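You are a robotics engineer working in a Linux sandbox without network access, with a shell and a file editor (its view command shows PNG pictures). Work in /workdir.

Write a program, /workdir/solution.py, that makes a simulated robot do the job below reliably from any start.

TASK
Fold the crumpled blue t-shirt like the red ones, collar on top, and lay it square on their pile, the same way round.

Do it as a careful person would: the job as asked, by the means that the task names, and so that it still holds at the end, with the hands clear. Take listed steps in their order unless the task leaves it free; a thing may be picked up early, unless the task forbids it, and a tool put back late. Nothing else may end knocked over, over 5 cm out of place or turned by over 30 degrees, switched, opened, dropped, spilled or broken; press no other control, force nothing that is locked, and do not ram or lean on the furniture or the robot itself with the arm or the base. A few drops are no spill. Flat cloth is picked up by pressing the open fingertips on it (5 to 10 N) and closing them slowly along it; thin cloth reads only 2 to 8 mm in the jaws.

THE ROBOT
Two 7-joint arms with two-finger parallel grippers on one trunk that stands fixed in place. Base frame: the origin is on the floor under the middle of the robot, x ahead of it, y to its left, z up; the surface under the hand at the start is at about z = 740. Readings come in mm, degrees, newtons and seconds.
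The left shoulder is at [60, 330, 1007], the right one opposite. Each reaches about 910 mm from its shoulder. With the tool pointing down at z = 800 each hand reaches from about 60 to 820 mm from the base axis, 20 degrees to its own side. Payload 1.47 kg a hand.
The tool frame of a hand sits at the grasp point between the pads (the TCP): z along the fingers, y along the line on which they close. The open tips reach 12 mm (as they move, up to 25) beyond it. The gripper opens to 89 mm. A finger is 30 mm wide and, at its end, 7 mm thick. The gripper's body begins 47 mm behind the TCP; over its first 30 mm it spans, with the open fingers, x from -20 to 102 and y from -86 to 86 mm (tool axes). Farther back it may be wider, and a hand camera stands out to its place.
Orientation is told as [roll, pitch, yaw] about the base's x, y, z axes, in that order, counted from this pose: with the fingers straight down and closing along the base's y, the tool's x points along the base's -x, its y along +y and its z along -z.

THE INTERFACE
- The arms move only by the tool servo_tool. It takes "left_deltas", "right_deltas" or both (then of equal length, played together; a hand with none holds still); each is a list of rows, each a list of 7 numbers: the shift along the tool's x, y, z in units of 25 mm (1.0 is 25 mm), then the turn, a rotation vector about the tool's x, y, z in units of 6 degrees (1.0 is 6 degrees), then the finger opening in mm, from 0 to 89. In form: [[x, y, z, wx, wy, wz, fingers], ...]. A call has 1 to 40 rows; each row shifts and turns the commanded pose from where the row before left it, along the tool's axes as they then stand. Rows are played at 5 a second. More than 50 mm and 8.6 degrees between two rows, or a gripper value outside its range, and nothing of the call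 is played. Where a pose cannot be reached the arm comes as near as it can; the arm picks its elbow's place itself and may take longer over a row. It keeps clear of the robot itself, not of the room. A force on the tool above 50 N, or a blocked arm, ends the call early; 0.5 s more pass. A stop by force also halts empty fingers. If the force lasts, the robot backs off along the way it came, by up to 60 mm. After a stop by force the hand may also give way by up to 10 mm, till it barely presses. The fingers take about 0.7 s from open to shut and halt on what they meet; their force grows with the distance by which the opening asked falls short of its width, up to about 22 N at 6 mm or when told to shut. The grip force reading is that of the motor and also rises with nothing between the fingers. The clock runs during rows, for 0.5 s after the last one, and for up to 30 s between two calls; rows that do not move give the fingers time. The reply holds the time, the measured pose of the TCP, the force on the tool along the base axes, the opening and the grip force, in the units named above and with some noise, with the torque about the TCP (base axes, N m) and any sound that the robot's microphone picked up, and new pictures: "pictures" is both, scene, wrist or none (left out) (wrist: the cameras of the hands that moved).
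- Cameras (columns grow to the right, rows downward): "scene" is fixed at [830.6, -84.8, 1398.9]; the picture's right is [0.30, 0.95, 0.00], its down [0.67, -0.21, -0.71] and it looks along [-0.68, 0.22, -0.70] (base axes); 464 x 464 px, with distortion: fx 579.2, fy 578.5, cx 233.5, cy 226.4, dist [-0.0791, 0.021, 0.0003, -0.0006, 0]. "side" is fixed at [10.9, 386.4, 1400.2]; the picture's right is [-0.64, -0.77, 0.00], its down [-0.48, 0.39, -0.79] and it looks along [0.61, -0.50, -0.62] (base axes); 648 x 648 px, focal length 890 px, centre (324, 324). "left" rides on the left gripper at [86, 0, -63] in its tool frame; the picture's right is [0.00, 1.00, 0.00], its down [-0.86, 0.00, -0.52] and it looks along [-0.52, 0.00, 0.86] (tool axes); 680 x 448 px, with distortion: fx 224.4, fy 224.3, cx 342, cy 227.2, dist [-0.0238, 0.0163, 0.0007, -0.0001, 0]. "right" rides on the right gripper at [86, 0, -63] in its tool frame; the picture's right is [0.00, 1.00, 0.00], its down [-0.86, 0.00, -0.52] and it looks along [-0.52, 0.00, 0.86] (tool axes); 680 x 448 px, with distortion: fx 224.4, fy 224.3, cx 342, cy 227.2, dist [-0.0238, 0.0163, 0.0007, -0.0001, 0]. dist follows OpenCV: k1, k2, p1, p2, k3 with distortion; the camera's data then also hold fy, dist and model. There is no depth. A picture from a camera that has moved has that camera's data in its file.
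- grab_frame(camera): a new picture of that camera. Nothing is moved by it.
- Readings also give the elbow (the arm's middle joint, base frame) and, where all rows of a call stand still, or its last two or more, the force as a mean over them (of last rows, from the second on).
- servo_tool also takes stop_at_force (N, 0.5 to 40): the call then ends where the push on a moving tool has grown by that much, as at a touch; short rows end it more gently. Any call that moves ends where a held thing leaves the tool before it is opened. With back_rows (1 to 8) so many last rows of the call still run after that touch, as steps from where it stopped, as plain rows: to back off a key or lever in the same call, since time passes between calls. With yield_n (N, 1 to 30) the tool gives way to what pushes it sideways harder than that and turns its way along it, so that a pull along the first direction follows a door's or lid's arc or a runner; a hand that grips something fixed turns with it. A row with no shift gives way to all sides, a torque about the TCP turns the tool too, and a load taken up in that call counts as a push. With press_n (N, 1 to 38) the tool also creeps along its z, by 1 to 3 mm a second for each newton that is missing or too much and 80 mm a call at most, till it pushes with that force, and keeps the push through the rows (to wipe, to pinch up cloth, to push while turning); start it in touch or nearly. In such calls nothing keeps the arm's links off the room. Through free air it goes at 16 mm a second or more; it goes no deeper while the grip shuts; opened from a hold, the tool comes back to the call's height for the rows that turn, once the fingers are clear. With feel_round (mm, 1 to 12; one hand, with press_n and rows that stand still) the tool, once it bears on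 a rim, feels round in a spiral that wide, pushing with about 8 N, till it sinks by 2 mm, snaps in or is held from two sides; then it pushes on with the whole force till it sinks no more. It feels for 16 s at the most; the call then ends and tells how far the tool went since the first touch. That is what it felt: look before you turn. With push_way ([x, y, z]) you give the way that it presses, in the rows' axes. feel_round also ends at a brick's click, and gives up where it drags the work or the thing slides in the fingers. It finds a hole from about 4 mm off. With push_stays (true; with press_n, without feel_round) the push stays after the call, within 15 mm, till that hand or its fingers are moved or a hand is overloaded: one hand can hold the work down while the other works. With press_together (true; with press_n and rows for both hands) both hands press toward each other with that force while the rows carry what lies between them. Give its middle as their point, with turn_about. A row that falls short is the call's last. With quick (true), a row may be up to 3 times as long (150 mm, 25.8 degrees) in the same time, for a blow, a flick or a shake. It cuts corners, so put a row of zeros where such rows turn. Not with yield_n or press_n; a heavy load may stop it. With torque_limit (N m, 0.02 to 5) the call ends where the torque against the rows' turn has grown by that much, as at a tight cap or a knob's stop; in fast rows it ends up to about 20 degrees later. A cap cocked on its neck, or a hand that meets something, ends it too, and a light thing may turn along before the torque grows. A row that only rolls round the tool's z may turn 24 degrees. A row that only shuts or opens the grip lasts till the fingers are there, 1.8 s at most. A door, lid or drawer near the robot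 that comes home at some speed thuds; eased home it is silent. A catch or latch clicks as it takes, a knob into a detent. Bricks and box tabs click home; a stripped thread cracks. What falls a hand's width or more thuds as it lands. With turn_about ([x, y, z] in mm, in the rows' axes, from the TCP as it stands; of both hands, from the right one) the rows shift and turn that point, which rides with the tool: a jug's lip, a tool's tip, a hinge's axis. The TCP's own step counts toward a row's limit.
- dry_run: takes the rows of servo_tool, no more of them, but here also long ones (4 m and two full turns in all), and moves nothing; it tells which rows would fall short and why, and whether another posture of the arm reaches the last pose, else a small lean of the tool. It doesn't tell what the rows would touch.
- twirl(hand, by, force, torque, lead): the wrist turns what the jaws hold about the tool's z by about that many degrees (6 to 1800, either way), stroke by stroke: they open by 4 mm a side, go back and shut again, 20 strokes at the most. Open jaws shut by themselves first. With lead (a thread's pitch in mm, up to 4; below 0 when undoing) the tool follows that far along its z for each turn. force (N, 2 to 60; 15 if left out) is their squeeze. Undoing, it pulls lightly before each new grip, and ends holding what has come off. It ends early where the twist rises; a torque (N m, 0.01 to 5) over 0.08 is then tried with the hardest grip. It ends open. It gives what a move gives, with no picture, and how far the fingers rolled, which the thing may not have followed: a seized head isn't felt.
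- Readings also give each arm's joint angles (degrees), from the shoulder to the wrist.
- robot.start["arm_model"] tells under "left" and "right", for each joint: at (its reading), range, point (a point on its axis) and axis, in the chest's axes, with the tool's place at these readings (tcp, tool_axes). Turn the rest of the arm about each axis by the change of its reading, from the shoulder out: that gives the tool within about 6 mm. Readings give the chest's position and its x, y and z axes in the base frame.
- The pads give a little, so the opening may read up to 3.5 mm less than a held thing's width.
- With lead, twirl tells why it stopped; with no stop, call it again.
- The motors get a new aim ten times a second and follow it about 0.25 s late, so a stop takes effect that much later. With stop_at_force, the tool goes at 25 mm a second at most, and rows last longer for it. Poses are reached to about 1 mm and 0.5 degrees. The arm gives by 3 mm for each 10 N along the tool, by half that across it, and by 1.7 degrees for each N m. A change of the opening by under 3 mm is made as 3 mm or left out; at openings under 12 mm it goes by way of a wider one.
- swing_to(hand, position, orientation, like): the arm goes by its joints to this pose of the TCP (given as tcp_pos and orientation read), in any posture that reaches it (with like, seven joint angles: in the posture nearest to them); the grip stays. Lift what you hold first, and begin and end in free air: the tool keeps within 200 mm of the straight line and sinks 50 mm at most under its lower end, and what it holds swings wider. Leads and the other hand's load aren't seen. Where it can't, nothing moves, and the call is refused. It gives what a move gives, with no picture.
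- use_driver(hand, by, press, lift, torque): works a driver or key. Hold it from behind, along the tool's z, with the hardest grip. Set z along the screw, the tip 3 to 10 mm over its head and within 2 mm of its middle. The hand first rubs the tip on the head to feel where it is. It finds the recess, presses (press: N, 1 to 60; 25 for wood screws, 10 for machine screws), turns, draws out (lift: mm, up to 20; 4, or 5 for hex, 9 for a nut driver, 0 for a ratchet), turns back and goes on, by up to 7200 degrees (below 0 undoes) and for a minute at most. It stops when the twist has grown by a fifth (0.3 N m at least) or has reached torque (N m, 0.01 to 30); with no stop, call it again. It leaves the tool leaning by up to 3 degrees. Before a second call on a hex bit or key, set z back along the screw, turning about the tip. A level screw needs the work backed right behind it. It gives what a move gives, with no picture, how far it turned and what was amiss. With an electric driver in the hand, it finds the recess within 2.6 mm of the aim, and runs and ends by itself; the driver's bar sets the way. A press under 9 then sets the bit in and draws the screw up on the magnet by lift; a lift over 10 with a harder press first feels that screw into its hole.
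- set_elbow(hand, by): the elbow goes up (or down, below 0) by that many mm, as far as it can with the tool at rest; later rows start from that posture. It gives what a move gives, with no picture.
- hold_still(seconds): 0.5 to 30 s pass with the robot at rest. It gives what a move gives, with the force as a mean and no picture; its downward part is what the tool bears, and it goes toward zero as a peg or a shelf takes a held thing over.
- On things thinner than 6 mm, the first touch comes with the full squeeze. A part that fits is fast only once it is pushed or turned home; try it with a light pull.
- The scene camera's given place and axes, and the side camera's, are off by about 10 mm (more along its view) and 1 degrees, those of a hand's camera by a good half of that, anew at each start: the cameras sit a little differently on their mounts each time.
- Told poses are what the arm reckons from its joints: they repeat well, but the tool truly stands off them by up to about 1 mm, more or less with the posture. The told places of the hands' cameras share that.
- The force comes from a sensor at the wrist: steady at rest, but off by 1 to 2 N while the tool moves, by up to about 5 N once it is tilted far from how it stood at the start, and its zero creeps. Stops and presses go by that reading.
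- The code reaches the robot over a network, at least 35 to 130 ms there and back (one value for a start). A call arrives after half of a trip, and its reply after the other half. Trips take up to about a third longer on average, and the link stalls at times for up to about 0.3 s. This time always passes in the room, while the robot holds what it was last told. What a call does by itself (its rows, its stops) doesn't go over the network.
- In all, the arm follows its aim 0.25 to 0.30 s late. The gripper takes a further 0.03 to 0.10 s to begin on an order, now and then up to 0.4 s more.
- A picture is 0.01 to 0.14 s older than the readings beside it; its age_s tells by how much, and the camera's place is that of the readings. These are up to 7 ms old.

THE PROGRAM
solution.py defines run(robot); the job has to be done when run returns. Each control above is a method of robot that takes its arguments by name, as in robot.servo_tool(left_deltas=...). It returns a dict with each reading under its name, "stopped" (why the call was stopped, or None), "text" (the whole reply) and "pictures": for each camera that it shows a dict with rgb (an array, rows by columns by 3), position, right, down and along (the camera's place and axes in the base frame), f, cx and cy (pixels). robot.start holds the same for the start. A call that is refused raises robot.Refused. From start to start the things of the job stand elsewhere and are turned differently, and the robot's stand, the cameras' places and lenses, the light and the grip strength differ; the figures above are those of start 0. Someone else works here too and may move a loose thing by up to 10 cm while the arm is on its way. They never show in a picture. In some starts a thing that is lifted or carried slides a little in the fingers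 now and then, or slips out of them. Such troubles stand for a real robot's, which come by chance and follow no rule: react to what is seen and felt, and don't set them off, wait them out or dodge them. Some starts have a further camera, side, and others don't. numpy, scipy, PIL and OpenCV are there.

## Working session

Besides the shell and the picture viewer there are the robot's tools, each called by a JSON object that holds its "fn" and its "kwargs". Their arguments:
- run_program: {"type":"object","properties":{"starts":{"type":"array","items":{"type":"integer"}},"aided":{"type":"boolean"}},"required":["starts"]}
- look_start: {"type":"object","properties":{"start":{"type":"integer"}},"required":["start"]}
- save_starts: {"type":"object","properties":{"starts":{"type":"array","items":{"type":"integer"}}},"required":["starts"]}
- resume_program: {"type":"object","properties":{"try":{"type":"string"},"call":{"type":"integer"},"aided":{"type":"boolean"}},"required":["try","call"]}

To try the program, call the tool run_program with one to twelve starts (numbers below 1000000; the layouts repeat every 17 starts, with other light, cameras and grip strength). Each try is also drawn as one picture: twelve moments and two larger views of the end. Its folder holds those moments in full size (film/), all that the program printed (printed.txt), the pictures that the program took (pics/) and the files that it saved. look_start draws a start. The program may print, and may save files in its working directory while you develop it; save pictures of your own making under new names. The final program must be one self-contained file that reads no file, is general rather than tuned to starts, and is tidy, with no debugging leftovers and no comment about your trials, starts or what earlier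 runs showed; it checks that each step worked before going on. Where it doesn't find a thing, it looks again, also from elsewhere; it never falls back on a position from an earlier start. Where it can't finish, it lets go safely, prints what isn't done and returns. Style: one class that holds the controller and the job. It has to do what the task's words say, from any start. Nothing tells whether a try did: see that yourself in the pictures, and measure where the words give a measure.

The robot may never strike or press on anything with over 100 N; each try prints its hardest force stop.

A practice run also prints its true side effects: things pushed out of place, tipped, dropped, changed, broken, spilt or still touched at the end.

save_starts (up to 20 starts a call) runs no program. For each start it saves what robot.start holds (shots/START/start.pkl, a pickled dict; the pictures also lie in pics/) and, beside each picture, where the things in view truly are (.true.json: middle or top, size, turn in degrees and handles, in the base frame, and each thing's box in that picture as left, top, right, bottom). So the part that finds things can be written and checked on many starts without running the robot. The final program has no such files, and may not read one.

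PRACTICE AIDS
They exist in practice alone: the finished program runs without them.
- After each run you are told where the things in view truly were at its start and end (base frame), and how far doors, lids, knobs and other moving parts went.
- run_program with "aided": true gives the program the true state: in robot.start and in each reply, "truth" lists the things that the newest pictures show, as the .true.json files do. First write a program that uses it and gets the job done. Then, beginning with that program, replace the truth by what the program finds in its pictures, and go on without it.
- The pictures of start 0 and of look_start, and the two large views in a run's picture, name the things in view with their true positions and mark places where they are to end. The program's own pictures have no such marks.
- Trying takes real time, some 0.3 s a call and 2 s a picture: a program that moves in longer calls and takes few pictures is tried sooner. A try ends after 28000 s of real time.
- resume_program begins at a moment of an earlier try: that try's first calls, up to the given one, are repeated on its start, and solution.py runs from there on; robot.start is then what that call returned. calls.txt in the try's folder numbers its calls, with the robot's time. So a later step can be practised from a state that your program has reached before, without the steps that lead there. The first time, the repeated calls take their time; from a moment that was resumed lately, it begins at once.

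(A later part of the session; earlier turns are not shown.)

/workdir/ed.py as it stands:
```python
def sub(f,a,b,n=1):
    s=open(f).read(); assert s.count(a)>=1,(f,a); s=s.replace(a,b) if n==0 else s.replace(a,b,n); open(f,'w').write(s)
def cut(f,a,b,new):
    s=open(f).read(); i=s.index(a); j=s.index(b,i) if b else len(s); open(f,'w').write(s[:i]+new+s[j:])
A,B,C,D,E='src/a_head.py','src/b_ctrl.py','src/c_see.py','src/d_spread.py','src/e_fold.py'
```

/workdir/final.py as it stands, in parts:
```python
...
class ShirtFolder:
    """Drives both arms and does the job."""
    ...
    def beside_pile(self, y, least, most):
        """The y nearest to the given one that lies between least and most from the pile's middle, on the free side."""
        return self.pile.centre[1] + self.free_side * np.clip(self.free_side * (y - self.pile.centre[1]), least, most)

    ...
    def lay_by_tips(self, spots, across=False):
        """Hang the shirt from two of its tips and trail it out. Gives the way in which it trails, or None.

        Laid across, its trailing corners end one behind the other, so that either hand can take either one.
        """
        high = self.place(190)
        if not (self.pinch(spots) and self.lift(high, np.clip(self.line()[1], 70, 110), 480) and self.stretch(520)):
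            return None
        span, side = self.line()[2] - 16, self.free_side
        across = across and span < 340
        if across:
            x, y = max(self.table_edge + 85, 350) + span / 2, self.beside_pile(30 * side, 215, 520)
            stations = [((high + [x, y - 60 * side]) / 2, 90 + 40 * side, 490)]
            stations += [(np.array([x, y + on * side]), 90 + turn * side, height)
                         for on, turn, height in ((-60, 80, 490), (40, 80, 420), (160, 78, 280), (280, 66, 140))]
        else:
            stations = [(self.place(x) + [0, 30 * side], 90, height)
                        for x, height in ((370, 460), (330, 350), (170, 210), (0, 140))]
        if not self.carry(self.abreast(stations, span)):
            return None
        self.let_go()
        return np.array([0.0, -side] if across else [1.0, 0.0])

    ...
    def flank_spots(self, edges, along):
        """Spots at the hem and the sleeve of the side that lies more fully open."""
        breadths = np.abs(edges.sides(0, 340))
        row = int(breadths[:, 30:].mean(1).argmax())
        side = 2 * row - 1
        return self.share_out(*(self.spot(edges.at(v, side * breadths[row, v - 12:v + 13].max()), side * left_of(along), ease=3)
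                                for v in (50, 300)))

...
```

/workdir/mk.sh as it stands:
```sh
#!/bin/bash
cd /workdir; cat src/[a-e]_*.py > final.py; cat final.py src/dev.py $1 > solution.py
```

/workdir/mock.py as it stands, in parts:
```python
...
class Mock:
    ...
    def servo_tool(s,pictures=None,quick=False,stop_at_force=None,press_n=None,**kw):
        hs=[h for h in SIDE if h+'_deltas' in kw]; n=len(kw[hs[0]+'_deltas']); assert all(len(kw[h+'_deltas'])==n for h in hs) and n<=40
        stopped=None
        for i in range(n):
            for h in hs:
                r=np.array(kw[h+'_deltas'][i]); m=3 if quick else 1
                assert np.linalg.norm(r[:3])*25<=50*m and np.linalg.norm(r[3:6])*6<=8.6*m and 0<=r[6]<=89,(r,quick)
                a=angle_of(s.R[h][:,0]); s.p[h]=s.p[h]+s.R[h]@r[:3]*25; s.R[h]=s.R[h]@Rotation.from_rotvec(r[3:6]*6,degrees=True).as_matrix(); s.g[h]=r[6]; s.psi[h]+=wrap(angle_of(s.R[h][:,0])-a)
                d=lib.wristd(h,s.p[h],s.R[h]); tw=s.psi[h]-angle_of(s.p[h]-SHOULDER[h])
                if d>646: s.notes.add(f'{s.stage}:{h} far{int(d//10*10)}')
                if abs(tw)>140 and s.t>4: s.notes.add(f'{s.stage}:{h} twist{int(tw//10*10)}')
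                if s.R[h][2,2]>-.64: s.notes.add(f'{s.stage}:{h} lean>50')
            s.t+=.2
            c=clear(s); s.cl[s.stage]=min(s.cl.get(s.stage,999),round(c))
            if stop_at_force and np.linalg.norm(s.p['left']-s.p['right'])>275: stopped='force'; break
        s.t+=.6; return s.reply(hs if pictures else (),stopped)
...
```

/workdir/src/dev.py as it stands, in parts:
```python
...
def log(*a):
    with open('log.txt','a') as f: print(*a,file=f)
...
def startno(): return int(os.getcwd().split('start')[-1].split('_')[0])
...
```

View /workdir/v/m.png

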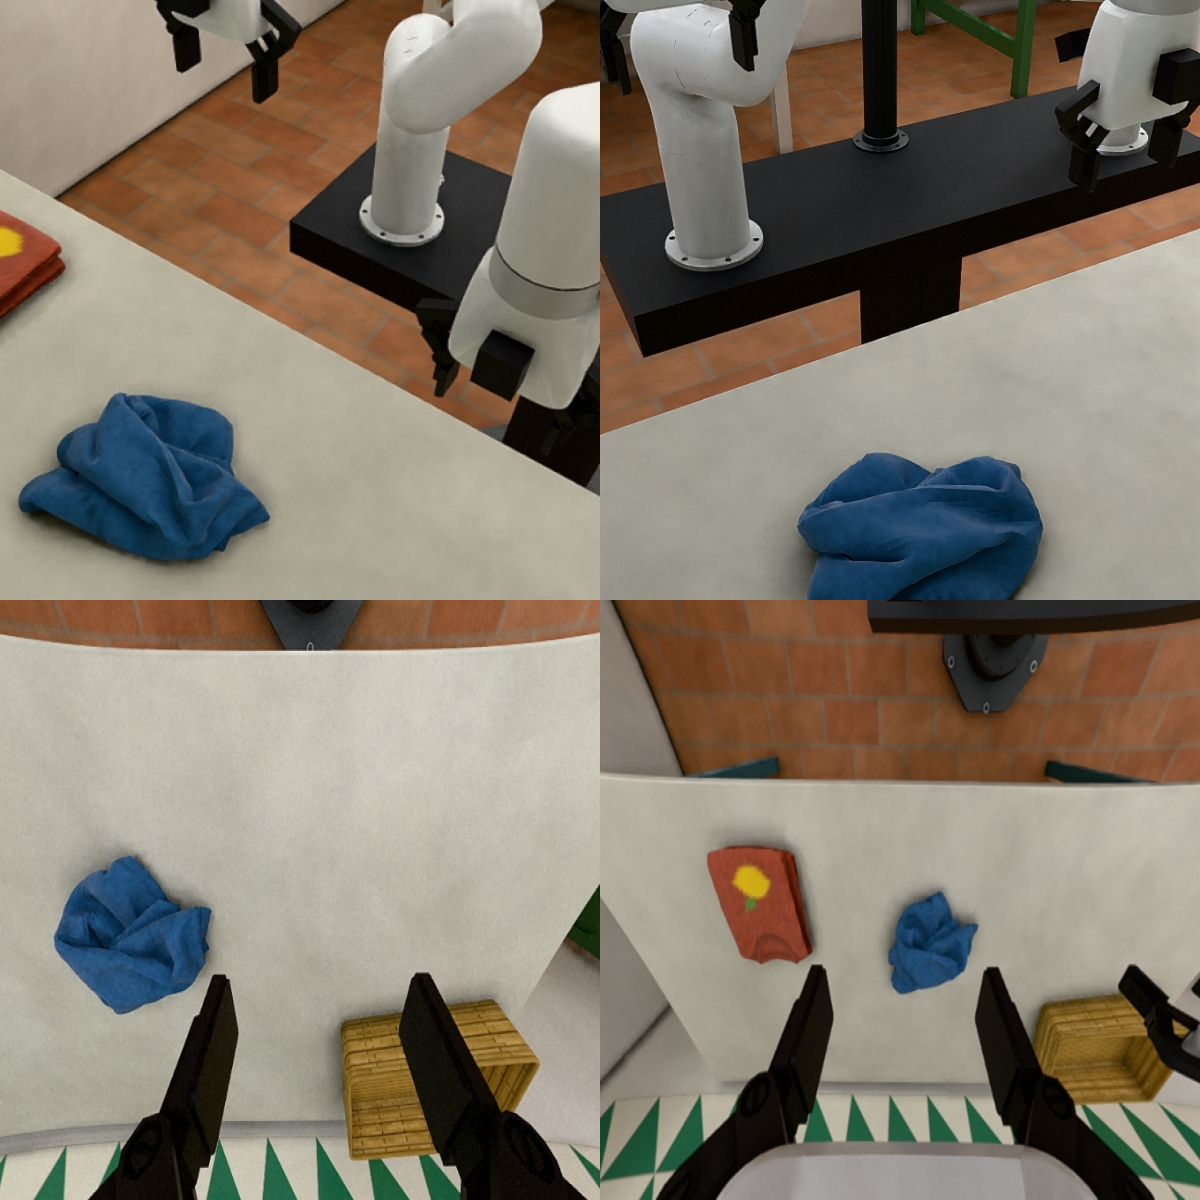

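```bash
cd /workdir && python3 - <<'E'
from ed import *
sub(D,"self.beside_pile(30 * side, 215, 520)","self.beside_pile(30 * side, 215, 570)")
sub(D,"row = int(breadths[:, 30:].mean(1).argmax())","row = int((breadths[:, 30:200].min(1) + 0.3 * breadths[:, 200:].mean(1)).argmax())")
sub('mock.py',"if stop_at_force and np","if stop_at_force and len(hs)>1 and np")
E
./mk.sh v1.py && V=20 python3 mock.py 3 9 2>&1 | head -30; python3 mock.py 3 >/dev/null; cat /tmp/mock_start0/log.txt | cut -c1-220 | tail -50
```

```text
lay_by_tips 17.0 4 cam fore l 406,-184,1258 lean -14,21 r 655,-239,1258 lean -22,-3
lay_by_tips 17.2 14 cam fore l 407,-161,1240 lean -11,16 r 656,-214,1240 lean -20,-4
3 137 ['fold_in_half:left twist140', 'fold_in_half:left twist150'] {'lay_by_tips': 4, 'turn_in': 52, 'after turn_in': 44, 'carry_to_pile': 42}
9 117 ['fold_in_half:right twist-150', 'fold_in_half:right twist-160'] {'lay_by_tips': 53, 'lay_by_hem': 26, 'turn_in': 50, 'after turn_in': 44, 'carry_to_pile': 43}
51 t=93.6 re=5 n8 l 641,-134,784 o3,-11,-90 F0,0,6 w4.0| r 643,-295,783 o-0,-8,90 F0,0,6 w4.0| 
52 t=95.4 re=5 n6 l 697,-131,854 o13,-17,-92 F0,0,0 w30.0| r 703,-295,853 o-0,-8,90 F0,0,0 w30.0| 
  = fold_in_half [460,-215 1,9.25e-05]
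>> lay_on_pile [1,9.25e-05] l:False
53 t=97.2 re=5 n6 l 400,155,1024 o0,0,180 F0,0,0 w89.0| r 511,-215,1188 o0,14,180 F0,0,0 w89.0| 
  J grab_frame 54 0,0,0,0,0,0,27 | 0,0,0,0,0,0,14
  = print_in (centre=467,-725 angle=88.6 area=3.53e+03)
  = shirt 54 (centre=567,-215 face_up=True whole=True) area 39168.0
  = strip_frame [459,-215 1,-0.00119]
  = untidiness 5
55 t=99.0 re=5 n6 l 400,155,1024 o0,0,180 F0,0,0 w89.0| r 469,-725,1188 o-0,14,180 F0,0,0 w89.0| 
  J grab_frame 56 0,0,0,0,0,0,27 | 0,0,0,0,0,0,-44
  = print_in (centre=466,-725 angle=-89.4 area=3.51e+03)
  = pile_in (centre=525,-725 angle=-4.52e-15 length=210 width=186)
>> push_pile [480,-470 0] 
57 t=101.0 re=5 n7 r 524,-863,875 o-3,3,90 F0,0,0 w89.0| 
58 t=103.0 re=5 n7 r 524,-864,759 o-1,2,90 F0,0,6 w89.0| 
59 t=106.6 re=5 n15 r 480,-584,759 o0,-0,90 F0,0,6 w89.0| 
60 t=108.0 re=5 n4 r 480,-604,888 o0,-0,90 F0,0,0 w89.0| 
61 t=109.8 re=5 n6 l 400,155,1024 o0,0,180 F0,0,0 w89.0| r 424,-470,1188 o-0,14,-180 F0,0,0 w89.0| 
  J grab_frame 62 0,0,0,0,0,0,27 | 0,0,0,0,0,0,-21
  = print_in (centre=422,-470 angle=-89.8 area=3.52e+03)
  = pile_in (centre=480,-470 angle=-1.78e-15 length=212 width=188)
>> pinch [l:(edge=601,-123 out=0.00119,1) r:(edge=601,-306 out=-0.00119,-1)] w:64
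63 t=111.6 re=6 n6 l 601,-126,846 o13,0,180 F0,0,0 w64.0| r 601,-303,846 o-13,0,180 F0,0,0 w64.0| 
  = find_edge 601,-125
  = find_edge 601,-305
64 t=113.4 re=6 n6 l 601,-128,770 o13,0,180 F0,0,6 w64.0| r 601,-302,770 o-13,-0,180 F0,0,6 w64.0| 
65 t=115.2 re=6 n6 l 601,-160,766 o13,0,180 F0,0,6 w4.0| r 601,-271,766 o-13,-0,180 F0,0,6 w4.0| 
66 t=118.0 re=6 n11 l 486,-149,1033 o30,8,-178 F0,0,0 w4.0| r 486,-281,1033 o-30,8,178 F0,0,0 w4.0| 
67 t=120.2 re=6 n8 l 302,-404,1034 o31,13,-176 F0,0,0 w4.0| r 302,-536,1034 o-31,13,176 F0,0,0 w4.0| 
  = print_in (centre=422,-470 angle=-89.6 area=3.44e+03)
  = print_in (centre=422,-470 angle=-89.9 area=3.45e+03)
68 t=123.0 re=6 n11 l 509,-400,818 o45,15,-174 F0,0,0 w4.0| r 512,-537,821 o-30,8,178 F0,0,0 w4.0| 
69 t=124.6 re=6 n5 l 509,-345,878 o45,15,-174 F0,0,0 w24.0| r 512,-592,881 o-30,8,178 F0,0,0 w24.0| 
70 t=126.4 re=6 n6 l 400,155,1024 o0,0,180 F0,0,0 w89.0| r 424,-470,1188 o-0,14,180 F0,0,0 w89.0| 
  J grab_frame 71 0,0,0,0,0,0,27 | 0,0,0,0,0,0,-21
  = shirt 71 (centre=476,-470 face_up=True whole=True) area 38836.0
  = untidiness 6
  = lies_on_pile True
>> push_pile [525,-725 18] 
72 t=128.4 re=6 n7 r 480,-323,878 o0,-18,-90 F0,0,0 w89.0| 
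73 t=130.4 re=6 n7 r 480,-323,762 o0,-18,-90 F0,0,6 w89.0| 
74 t=134.0 re=6 n15 r 525,-603,762 o0,-18,-90 F0,0,6 w89.0| 
75 t=135.4 re=6 n4 r 525,-583,892 o0,-18,-90 F0,0,0 w89.0| 
76 t=137.2 re=6 n6 l 400,155,1024 o0,0,180 F0,0,0 w89.0| r 469,-725,1188 o0,14,-180 F0,0,0 w89.0| 
  J grab_frame 77 0,0,0,0,0,0,27 | 0,0,0,0,0,0,-44
  = shirt 77 (centre=522,-725 face_up=True whole=True) area 38628.0
  = untidiness 7
  = lies_on_pile True
```

```bash
cd /workdir && cat > v1.py <<'E'
LIMIT=400
S_=startno()
ALONE,ORDER={411:(70,1),428:(110,0),417:(110,1),434:(60,0)}.get(S_,(70,1))
if S_==409:
    _u=ShirtFolder.untidiness
    ShirtFolder.untidiness=lambda F,*a: _u(F,*a)+(100 if F.slack==0 else 0)
if S_==414:
    _f=ShirtFolder.fold_sides
    def fs(F,*a):
        r=_f(F,*a); return None if F.slack==0 else r
    ShirtFolder.fold_sides=fs
def after(F):
    log('END',F.robot.moved['clock'])
E
./mk.sh v1.py && python3 mock.py 1 2>&1 | head
```

```text
1 113 ['fold_in_half:right twist-150', 'turn_in:right lean>50'] {'lay_by_tips': 52, 'lay_by_hem': 37, 'turn_in': 62, 'carry_to_pile': 42}
```

{"fn": "run_program", "kwargs": {"starts": [409,410,411,413,414,415,416,417,419,422,428,434], "aided": true}}

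```text
start 409: the program ran to its end; ended at 240 s after 99 calls; force stops 0; side effects: child tee on the floor; picture: runs/017_start409/film.png
truly, at the start (base frame, mm): blue t-shirt middle [622.0, 49.0, 766.0], its own corners (two of the hem, then the upper outer ends) [[637.0, 37.0, 741.0], [624.0, 102.0, 741.0], [616.0, 143.0, 745.0], [660.0, -43.0, 741.0]], the middle of its top edge [660.0, 157.0, 741.0], 24% lying open; folded red t-shirt middle [525.0, -344.0, 771.0], turned -89.0 degrees; folded red t-shirt middle [535.0, -340.0, 750.0], turned -91.0 degrees
truly, at the end (base frame, mm): blue t-shirt middle [260.0, 193.0, 21.0], its own corners (two of the hem, then the upper outer ends) [[363.0, 238.0, 12.0], [295.0, 73.0, 2.0], [148.0, 62.0, 51.0], [235.0, 312.0, 47.0]], the middle of its top edge [166.0, 274.0, 7.0], 41% lying open; folded red t-shirt middle [525.0, -344.0, 771.0], turned -89.0 degrees; folded red t-shirt middle [535.0, -340.0, 750.0], turned -91.0 degrees
Not done: the blue shirt is not to be seen

start 410: the program ran to its end; ended at 402 s after 154 calls; force stops 1, the hardest at 56 N; side effects: child tee is still touched; picture: runs/017_start410/film.png
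truly, at the start (base frame, mm): blue t-shirt middle [490.0, -12.0, 766.0], its own corners (two of the hem, then the upper outer ends) [[507.0, -19.0, 741.0], [478.0, 41.0, 741.0], [460.0, 79.0, 745.0], [549.0, -91.0, 741.0]], the middle of its top edge [500.0, 103.0, 741.0], 24% lying open; folded red t-shirt middle [375.0, -345.0, 771.0], turned -89.0 degrees; folded red t-shirt middle [385.0, -340.0, 750.0], turned -91.0 degrees
truly, at the end (base frame, mm): blue t-shirt middle [600.0, 14.0, 757.0], its own corners (two of the hem, then the upper outer ends) [[659.0, 93.0, 745.0], [646.0, -65.0, 741.0], [654.0, -90.0, 748.0], [622.0, 84.0, 754.0]], the middle of its top edge [662.0, 20.0, 783.0], 24% lying open; folded red t-shirt middle [385.0, -340.0, 750.0], turned -91.0 degrees; folded red t-shirt middle [375.0, -345.0, 771.0], turned -89.0 degrees

start 411: the program ran to its end; ended at 406 s after 158 calls; force stops 0; side effects: child tee is still touched; picture: runs/017_start411/film.png
truly, at the start (base frame, mm): blue t-shirt middle [608.0, -337.0, 766.0], its own corners (two of the hem, then the upper outer ends) [[626.0, -342.0, 741.0], [589.0, -287.0, 741.0], [566.0, -252.0, 745.0], [678.0, -407.0, 741.0]], the middle of its top edge [602.0, -222.0, 741.0], 24% lying open; folded red t-shirt middle [525.0, -745.0, 771.0], turned -89.0 degrees; folded red t-shirt middle [535.0, -741.0, 750.0], turned -91.0 degrees
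truly, at the end (base frame, mm): blue t-shirt middle [580.0, -239.0, 753.0], its own corners (two of the hem, then the upper outer ends) [[647.0, -219.0, 752.0], [644.0, -282.0, 747.0], [612.0, -277.0, 747.0], [582.0, -186.0, 753.0]], the middle of its top edge [686.0, -221.0, 752.0], 28% lying open; wicker wash basket middle [860.0, 230.0, 785.0], turned -82.0 degrees

start 413: the program ran to its end; ended at 400 s after 155 calls; force stops 0; side effects: child tee is still touched; picture: runs/017_start413/film.png
truly, at the start (base frame, mm): blue t-shirt middle [405.0, 157.0, 766.0], its own corners (two of the hem, then the upper outer ends) [[419.0, 144.0, 741.0], [411.0, 211.0, 741.0], [405.0, 252.0, 745.0], [436.0, 63.0, 741.0]], the middle of its top edge [451.0, 263.0, 741.0], 24% lying open; folded red t-shirt middle [425.0, -245.0, 771.0], turned -89.0 degrees; folded red t-shirt middle [435.0, -241.0, 750.0], turned -91.0 degrees
truly, at the end (base frame, mm): blue t-shirt middle [585.0, 118.0, 754.0], its own corners (two of the hem, then the upper outer ends) [[663.0, 131.0, 751.0], [633.0, 88.0, 745.0], [648.0, 47.0, 760.0], [578.0, 134.0, 745.0]], the middle of its top edge [702.0, 118.0, 742.0], 27% lying open; folded red t-shirt middle [436.0, -245.0, 750.0], turned -92.0 degrees; folded red t-shirt middle [426.0, -251.0, 771.0], turned -89.0 degrees

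start 414: the program ran to its end; ended at 403 s after 152 calls; force stops 4, the hardest at 66 N; side effects: none; picture: runs/017_start414/film.png
truly, at the start (base frame, mm): blue t-shirt middle [509.0, 73.0, 766.0], its own corners (two of the hem, then the upper outer ends) [[528.0, 75.0, 741.0], [473.0, 113.0, 741.0], [439.0, 137.0, 745.0], [600.0, 34.0, 741.0]], the middle of its top edge [461.0, 178.0, 741.0], 24% lying open; folded red t-shirt middle [425.0, -345.0, 771.0], turned -89.0 degrees; folded red t-shirt middle [435.0, -340.0, 750.0], turned -91.0 degrees
truly, at the end (base frame, mm): blue t-shirt middle [509.0, -23.0, 748.0], its own corners (two of the hem, then the upper outer ends) [[711.0, 118.0, 744.0], [704.0, -12.0, 748.0], [454.0, -116.0, 745.0], [357.0, 52.0, 755.0]], the middle of its top edge [331.0, -76.0, 745.0], 69% lying open; folded red t-shirt middle [425.0, -345.0, 771.0], turned -89.0 degrees; folded red t-shirt middle [435.0, -340.0, 750.0], turned -91.0 degrees

start 415: the program ran to its end; ended at 219 s after 81 calls; force stops 0; side effects: none; picture: runs/017_start415/film.png
truly, at the start (base frame, mm): blue t-shirt middle [545.0, 34.0, 766.0], its own corners (two of the hem, then the upper outer ends) [[562.0, 25.0, 741.0], [538.0, 87.0, 741.0], [523.0, 126.0, 745.0], [597.0, -50.0, 741.0]], the middle of its top edge [565.0, 147.0, 741.0], 24% lying open; folded red t-shirt middle [475.0, -394.0, 771.0], turned -89.0 degrees; folded red t-shirt middle [485.0, -390.0, 750.0], turned -91.0 degrees
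truly, at the end (base frame, mm): blue t-shirt middle [386.0, 19.0, 750.0], its own corners (two of the hem, then the upper outer ends) [[475.0, 231.0, 742.0], [302.0, 133.0, 756.0], [280.0, -84.0, 741.0], [609.0, -13.0, 745.0]], the middle of its top edge [388.0, -140.0, 742.0], 65% lying open; folded red t-shirt middle [475.0, -394.0, 771.0], turned -89.0 degrees; folded red t-shirt middle [485.0, -390.0, 750.0], turned -91.0 degrees
Not done: row 1 steps farther than a row can; nothing moved

start 416: the program ran to its end; ended at 291 s after 108 calls; force stops 0; side effects: none; picture: runs/017_start416/film.png
truly, at the start (base frame, mm): blue t-shirt middle [571.0, 84.0, 766.0], its own corners (two of the hem, then the upper outer ends) [[587.0, 73.0, 741.0], [568.0, 137.0, 741.0], [555.0, 177.0, 745.0], [617.0, -4.0, 741.0]], the middle of its top edge [599.0, 195.0, 741.0], 24% lying open; folded red t-shirt middle [475.0, -244.0, 771.0], turned -89.0 degrees; folded red t-shirt middle [485.0, -240.0, 750.0], turned -91.0 degrees
truly, at the end (base frame, mm): blue t-shirt middle [536.0, 291.0, 756.0], its own corners (two of the hem, then the upper outer ends) [[419.0, 344.0, 773.0], [391.0, 293.0, 742.0], [597.0, 179.0, 741.0], [614.0, 310.0, 741.0]], the middle of its top edge [654.0, 251.0, 766.0], 39% lying open
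Not done: the shirt could not be spread out

start 417: the program ran to its end; ended at 332 s after 127 calls; force stops 0; side effects: none; picture: runs/017_start417/film.png
truly, at the start (base frame, mm): blue t-shirt middle [572.0, 182.0, 766.0], its own corners (two of the hem, then the upper outer ends) [[589.0, 174.0, 741.0], [563.0, 235.0, 741.0], [545.0, 273.0, 745.0], [628.0, 101.0, 741.0]], the middle of its top edge [586.0, 296.0, 741.0], 24% lying open; folded red t-shirt middle [525.0, -144.0, 771.0], turned -89.0 degrees; folded red t-shirt middle [535.0, -140.0, 750.0], turned -91.0 degrees
truly, at the end (base frame, mm): blue t-shirt middle [452.0, 251.0, 745.0], its own corners (two of the hem, then the upper outer ends) [[316.0, 118.0, 741.0], [459.0, -1.0, 750.0], [705.0, 237.0, 746.0], [319.0, 412.0, 690.0]], the middle of its top edge [527.0, 426.0, 742.0], 77% lying open; folded red t-shirt middle [525.0, -144.0, 771.0], turned -89.0 degrees; folded red t-shirt middle [535.0, -140.0, 750.0], turned -91.0 degrees
Not done: row 1 steps farther than a row can; nothing moved

start 419: the program ran to its end; ended at 190 s after 76 calls; force stops 0; side effects: none; picture: runs/017_start419/film.png
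truly, at the start (base frame, mm): blue t-shirt middle [597.0, -15.0, 766.0], its own corners (two of the hem, then the upper outer ends) [[612.0, -26.0, 741.0], [595.0, 38.0, 741.0], [583.0, 79.0, 745.0], [641.0, -104.0, 741.0]], the middle of its top edge [627.0, 96.0, 741.0], 24% lying open; folded red t-shirt middle [575.0, -394.0, 771.0], turned -89.0 degrees; folded red t-shirt middle [585.0, -390.0, 750.0], turned -91.0 degrees
truly, at the end (base frame, mm): blue t-shirt middle [564.0, -401.0, 796.0], its own corners (two of the hem, then the upper outer ends) [[664.0, -363.0, 791.0], [642.0, -467.0, 794.0], [600.0, -459.0, 795.0], [527.0, -363.0, 793.0]], the middle of its top edge [674.0, -371.0, 785.0], 27% lying open; folded red t-shirt middle [575.0, -394.0, 771.0], turned -89.0 degrees; folded red t-shirt middle [585.0, -390.0, 750.0], turned -91.0 degrees

start 422: the program ran to its end; ended at 200 s after 82 calls; force stops 0; side effects: child tee on the floor; picture: runs/017_start422/film.png
truly, at the start (base frame, mm): blue t-shirt middle [604.0, -123.0, 766.0], its own corners (two of the hem, then the upper outer ends) [[623.0, -127.0, 741.0], [581.0, -74.0, 741.0], [555.0, -42.0, 745.0], [680.0, -186.0, 741.0]], the middle of its top edge [588.0, -9.0, 741.0], 24% lying open; folded red t-shirt middle [525.0, -444.0, 771.0], turned -89.0 degrees; folded red t-shirt middle [535.0, -440.0, 750.0], turned -91.0 degrees
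truly, at the end (base frame, mm): blue t-shirt middle [343.0, 3.0, 18.0], its own corners (two of the hem, then the upper outer ends) [[386.0, -179.0, 2.0], [312.0, -213.0, 11.0], [249.0, 16.0, 51.0], [389.0, 91.0, 1.0]], the middle of its top edge [437.0, 123.0, 6.0], 32% lying open; folded red t-shirt middle [525.0, -444.0, 771.0], turned -89.0 degrees; folded red t-shirt middle [535.0, -440.0, 750.0], turned -91.0 degrees
Not done: the blue shirt is not to be seen

start 428: the program ran to its end; ended at 229 s after 90 calls; force stops 0; side effects: child tee on the floor; picture: runs/017_start428/film.png
truly, at the start (base frame, mm): blue t-shirt middle [608.0, -337.0, 766.0], its own corners (two of the hem, then the upper outer ends) [[626.0, -342.0, 741.0], [589.0, -287.0, 741.0], [566.0, -252.0, 745.0], [678.0, -407.0, 741.0]], the middle of its top edge [602.0, -222.0, 741.0], 24% lying open; folded red t-shirt middle [525.0, -745.0, 771.0], turned -89.0 degrees; folded red t-shirt middle [535.0, -741.0, 750.0], turned -91.0 degrees
truly, at the end (base frame, mm): blue t-shirt middle [300.0, -49.0, 27.0], its own corners (two of the hem, then the upper outer ends) [[301.0, -280.0, 8.0], [333.0, -163.0, 1.0], [320.0, 50.0, 1.0], [183.0, -13.0, 54.0]], the middle of its top edge [303.0, 27.0, 70.0], 28% lying open
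Not done: the blue shirt is not to be seen

start 434: the program ran to its end; ended at 379 s after 146 calls; force stops 0; side effects: child tee on the floor; picture: runs/017_start434/film.png
truly, at the start (base frame, mm): blue t-shirt middle [572.0, 182.0, 766.0], its own corners (two of the hem, then the upper outer ends) [[589.0, 173.0, 741.0], [563.0, 235.0, 741.0], [546.0, 273.0, 745.0], [628.0, 100.0, 741.0]], the middle of its top edge [587.0, 296.0, 741.0], 24% lying open; folded red t-shirt middle [525.0, -145.0, 771.0], turned -89.0 degrees; folded red t-shirt middle [535.0, -141.0, 750.0], turned -91.0 degrees
truly, at the end (base frame, mm): blue t-shirt middle [298.0, 197.0, 17.0], its own corners (two of the hem, then the upper outer ends) [[236.0, 394.0, 5.0], [372.0, 362.0, 2.0], [397.0, 56.0, 4.0], [150.0, 75.0, 50.0]], the middle of its top edge [271.0, 58.0, 8.0], 51% lying open; folded red t-shirt middle [525.0, -145.0, 771.0], turned -89.0 degrees; folded red t-shirt middle [535.0, -141.0, 750.0], turned -91.0 degrees
Not done: the blue shirt is not to be seen
```

```bash
cd /workdir; cat m.py; for s in 409 410 411 413 414 415 416 417 419 422 428 434; do echo "== $s"; grep -E "^>> (lay_|fold_|trail|fetch|push)|lies_ready True|untidiness|Traceback|ENOUGH|= fold_in_half|swing_to" runs/017_start$s/log.txt | cut -c1-40 | sed 's/>> //; s/\[\]//; s/lay_by_//' | tr '\n' '|' ; echo; done
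```

```text
import sys,cv2,numpy as np,glob
# m.py COLS files...   or  m.py r RUN from to starts... (one row a start)
if sys.argv[1]=='r':
    a,b=int(sys.argv[3]),int(sys.argv[4]); rows=[sorted(glob.glob(f'runs/{sys.argv[2]}_start{k}/look_*.png'))[a:b or None] for k in sys.argv[5:]]
    cols=max(map(len,rows)); fs=[f for r in rows for f in r+[None]*(cols-len(r))]
else: cols=int(sys.argv[1]); fs=sys.argv[2:]
s=min(600,1560//cols)
ims=[cv2.resize(cv2.imread(f),(s,s),interpolation=cv2.INTER_AREA) if f else np.zeros((s,s,3),np.uint8) for f in fs]
while len(ims)%cols: ims.append(ims[0]*0)
cv2.imwrite('v/m.png',np.vstack([np.hstack(ims[i:i+cols]) for i in range(0,len(ims),cols)]))
== 409
tips [True] |hem  |  = lies_ready True|fold_sides  |  J swing_to 40 -11,-26,-0,132,0,73,-11 |  J swing_to 54 -11,-26,-1,132,-0,74,-11|  J swing_to 55 -10,-26,-1,132,-0,74,-11|  = fold_in_half [481,23.6 1,-0.00385]|lay_on_pile [1,-0.00385] l:False|  = untidiness 24.8|tips  |tips [True] |tips [True] |  J swing_to 82 -37,-28,21,132,10,75,-21|
== 410
tips [True] |hem  |  = lies_ready True|fold_sides  |  = lies_ready True|  J swing_to 43 -76,-43,48,130,30,83,-41|  J swing_to 56 -11,-26,-0,132,-0,74,-11|  J swing_to 57 -11,-26,-0,132,-0,74,-11|  = fold_in_half [472,20.8 0.999,0.0322]|lay_on_pile [0.999,0.0322] l:False|  = untidiness 19|tips  |  J swing_to 70 -11,-26,-0,132,0,74,-11 |  J swing_to 71 -11,-26,-0,132,0,74,-11 |tips [True] |tips [True] |hem  |hem  |  = lies_ready True|fold_sides  |  J swing_to 129 -11,-26,-0,132,-0,73,-1|  J swing_to 133 -10,-26,-0,132,-0,74,-1|  J swing_to 144 -11,-26,-0,132,-0,74,-1|  J swing_to 145 -11,-26,-0,132,-0,74,-1|ENOUGH|
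== 411
tips [True] |hem  |  = lies_ready True|fold_sides  |  = fold_in_half [500,-245 0.999,0.0522]|lay_on_pile [0.999,0.0522] l:False|  = untidiness 20.7|tips  |trail [right] |tips [True] |hem  |hem  |  = lies_ready True|fold_sides  |  J swing_to 123 56,-18,-23,124,-7,73,36|  = fold_in_half [479,-246 0.998,0.058]|lay_on_pile [0.998,0.058] l:False|  = untidiness 17.7|tips  |ENOUGH|
== 413
tips [True] |hem  |tips [False] |  J swing_to 35 -11,-20,-14,127,-5,72,-2|hem  |  = lies_ready True|fold_sides  |  J swing_to 70 -19,-19,-6,127,-2,72,-24|  J swing_to 71 -19,-19,-6,127,-2,72,-24|tips [False] |hem  |hem  |  = lies_ready True|fold_sides  |  J swing_to 137 -19,-19,-7,127,-2,73,-2|  J swing_to 138 -19,-19,-7,127,-2,73,-2|  = fold_in_half [490,126 0.996,-0.0847]|lay_on_pile [0.996,-0.0847] l:False|  = untidiness 9.43|ENOUGH|
== 414
tips [True] |hem  |  = lies_ready True|fold_sides  |  J swing_to 33 -11,-26,-0,132,-0,74,-11|  J swing_to 34 -11,-26,-0,132,-0,74,-11|  J swing_to 46 -10,-26,-1,132,-0,74,-11|  J swing_to 47 -10,-26,-1,132,-0,74,-11|tips [False] |hem  |hem  |  = lies_ready True|fold_sides  |  = lies_ready True|  = lies_ready True|  = lies_ready True|  = lies_ready True|  J swing_to 126 -11,-26,-0,132,0,74,-11|  J swing_to 127 -11,-26,-0,132,0,74,-11|tips [False] |hem  |ENOUGH|
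== 415
tips [True] |hem  |tips [False] |tips [False] |tips [True] |hem  |tips [False] |tips [False] |
== 416
tips [True] |hem  |tips [False] |tips [False] |hem  |tips [False] |tips [False] |tips [False] |tips [False] |fetch  |trail [left] |tips [True] |
== 417
tips [True] |hem  |  = lies_ready True|fold_sides  |  = fold_in_half [472,228 1,-0.0107]|lay_on_pile [1,-0.0107] l:False|  = untidiness 20.5|tips  |tips [True] |tips [True] |tips [True] |hem  |tips [False] |hem  |
== 419
tips [True] |hem  |  = lies_ready True|fold_sides  |  J swing_to 36 -6,-27,-0,133,-0,74,-6 ||  J swing_to 37 -6,-27,-0,133,-0,74,-6 ||  J swing_to 50 63,-48,-50,130,-34,87,27|  = fold_in_half [475,-4.72 0.999,0.0443|lay_on_pile [0.999,0.0443] l:False|  = untidiness 12|  = untidiness 13.9|
== 422
tips [True] |hem  |  = lies_ready True|fold_sides  |  J swing_to 36 -7,-27,-0,133,0,74,-6 | |  J swing_to 40 -7,-27,0,133,-0,73,-7 | |  J swing_to 57 71,-56,-52,129,-41,92,33|tips [False] |  J swing_to 74 -6,-26,-0,133,-0,74,-6 ||
== 428
tips [True] |hem  |  = lies_ready True|fold_sides  |  = fold_in_half [489,-242 1,0.0296]|lay_on_pile [1,0.0296] l:False|  = untidiness 21.7|tips  |tips [False] |
== 434
tips [True] |hem  |  = lies_ready True|fold_sides  |  J swing_to 45 -24,-9,-13,117,-2,72,-36|  = fold_in_half [477,229 0.999,0.0372]|lay_on_pile [0.999,0.0372] l:False|  = untidiness 20|tips  |tips [False] |hem  |hem  |tips [False] |tips [False] |tips [False] |
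```

```bash
cd /workdir && python3 m.py r 017 2 8 409 410 411 413 414 417
```

```text
(no output)
```

View /workdir/v/m.png

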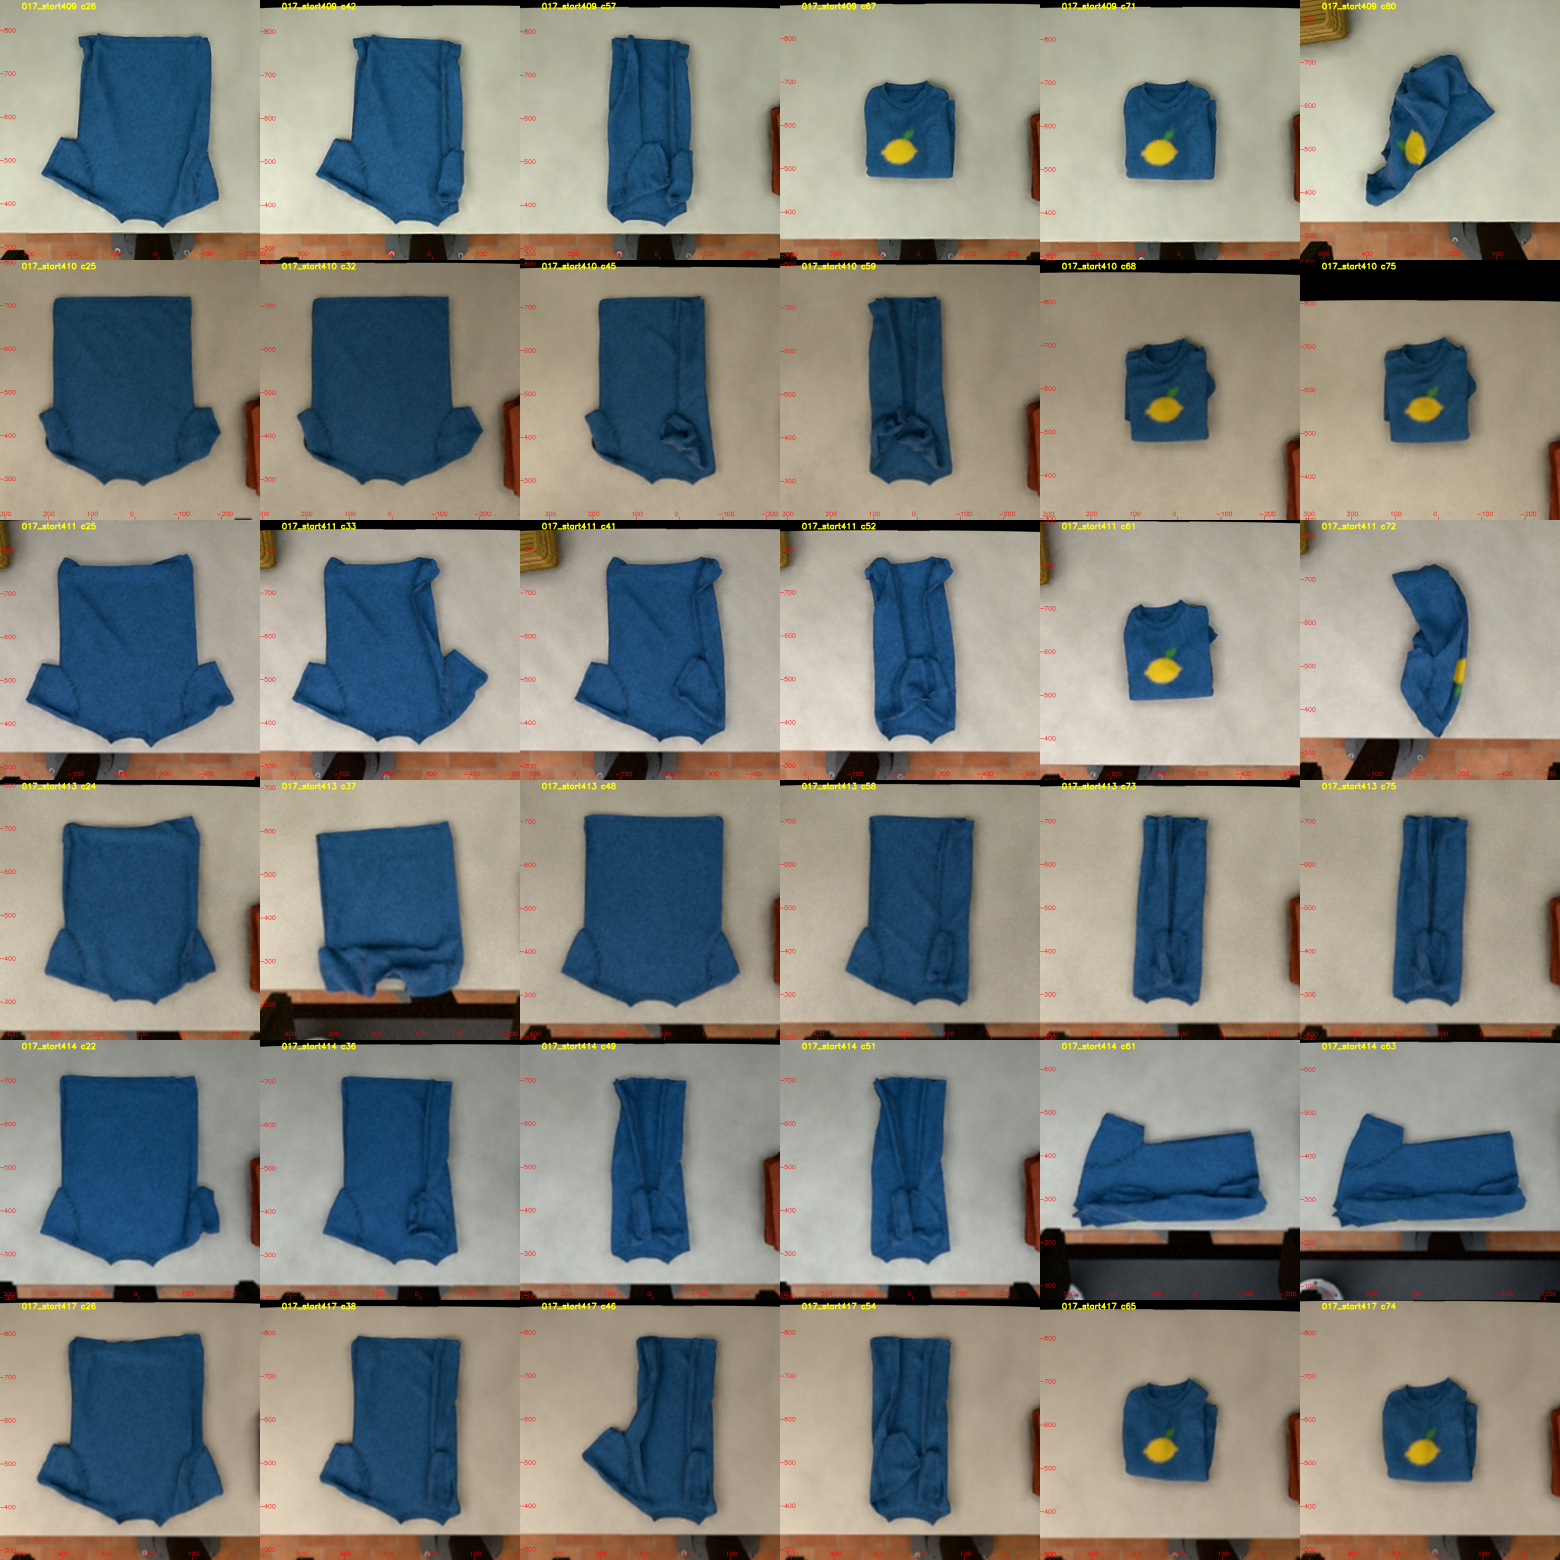

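```bash
cd /workdir && python3 m.py r 017 2 8 415 416 419 422 428 434
```

```text
(no output)
```

View /workdir/v/m.png

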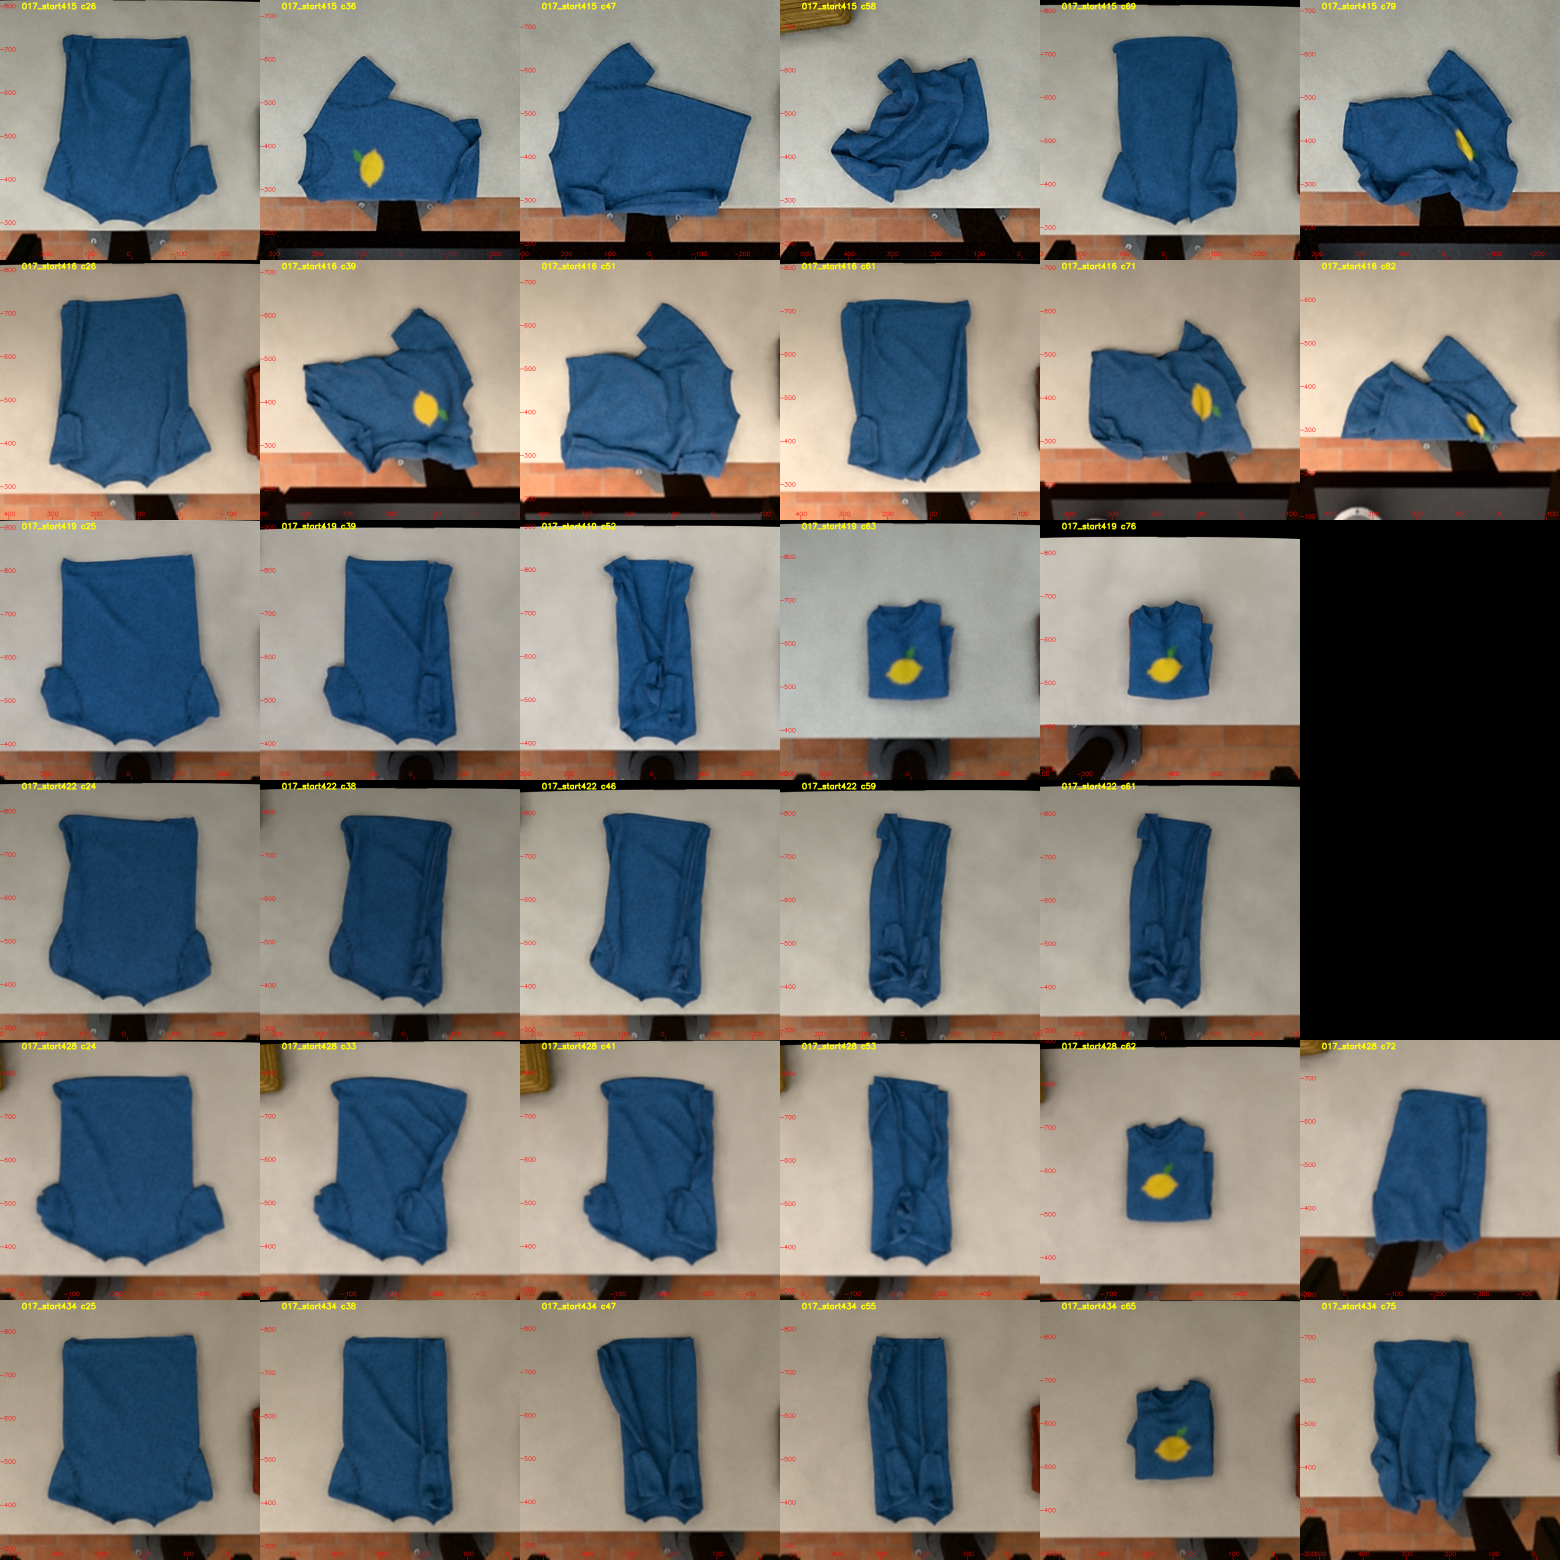

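```bash
cd /workdir && cat > z.py <<'E'
import sys,cv2,numpy as np
# z.py COLS HALFW HALFH RUN start:call ...   zoomed middle of looks
cols,hw,hh=map(int,sys.argv[1:4]); run=sys.argv[4]; ims=[]
for a in sys.argv[5:]:
    s,c=a.split(':'); im=cv2.imread(f'runs/{run}_start{s}/look_{int(c):03d}.png')[300-hh:300+hh,300-hw:300+hw]
    k=min(2.0,1560/cols/(2*hw)); im=cv2.resize(im,None,fx=k,fy=k,interpolation=cv2.INTER_CUBIC)
    im=np.clip(im.astype(float)*190/np.percentile(im[...,0][im[...,0]>im[...,2].astype(int)+25],80),0,255).astype(np.uint8)
    cv2.putText(im,a,(4,16),0,0.55,(0,0,255),2); ims.append(im)
while len(ims)%cols: ims.append(ims[0]*0)
cv2.imwrite('v/m.png',np.vstack([np.hstack(ims[i:i+cols]) for i in range(0,len(ims),cols)]))
E
for s in 410 411 413 414; do ls runs/017_start$s/look_*.png | sed 's/.*look_//; s/.png//' | tr '\n' ' '; echo; done
python3 z.py 4 150 150 017 409:67 410:68 411:61 417:65 419:63 419:76 428:62 434:65
```

```text
004 014 025 032 045 059 068 075 084 094 106 119 131 147 
004 014 025 033 041 052 061 072 082 084 095 106 115 125 132 144 154 
004 013 024 037 048 058 073 075 086 088 099 108 119 126 140 149 
004 013 022 036 049 051 061 063 074 087 094 102 109 116 129 131 141 
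```

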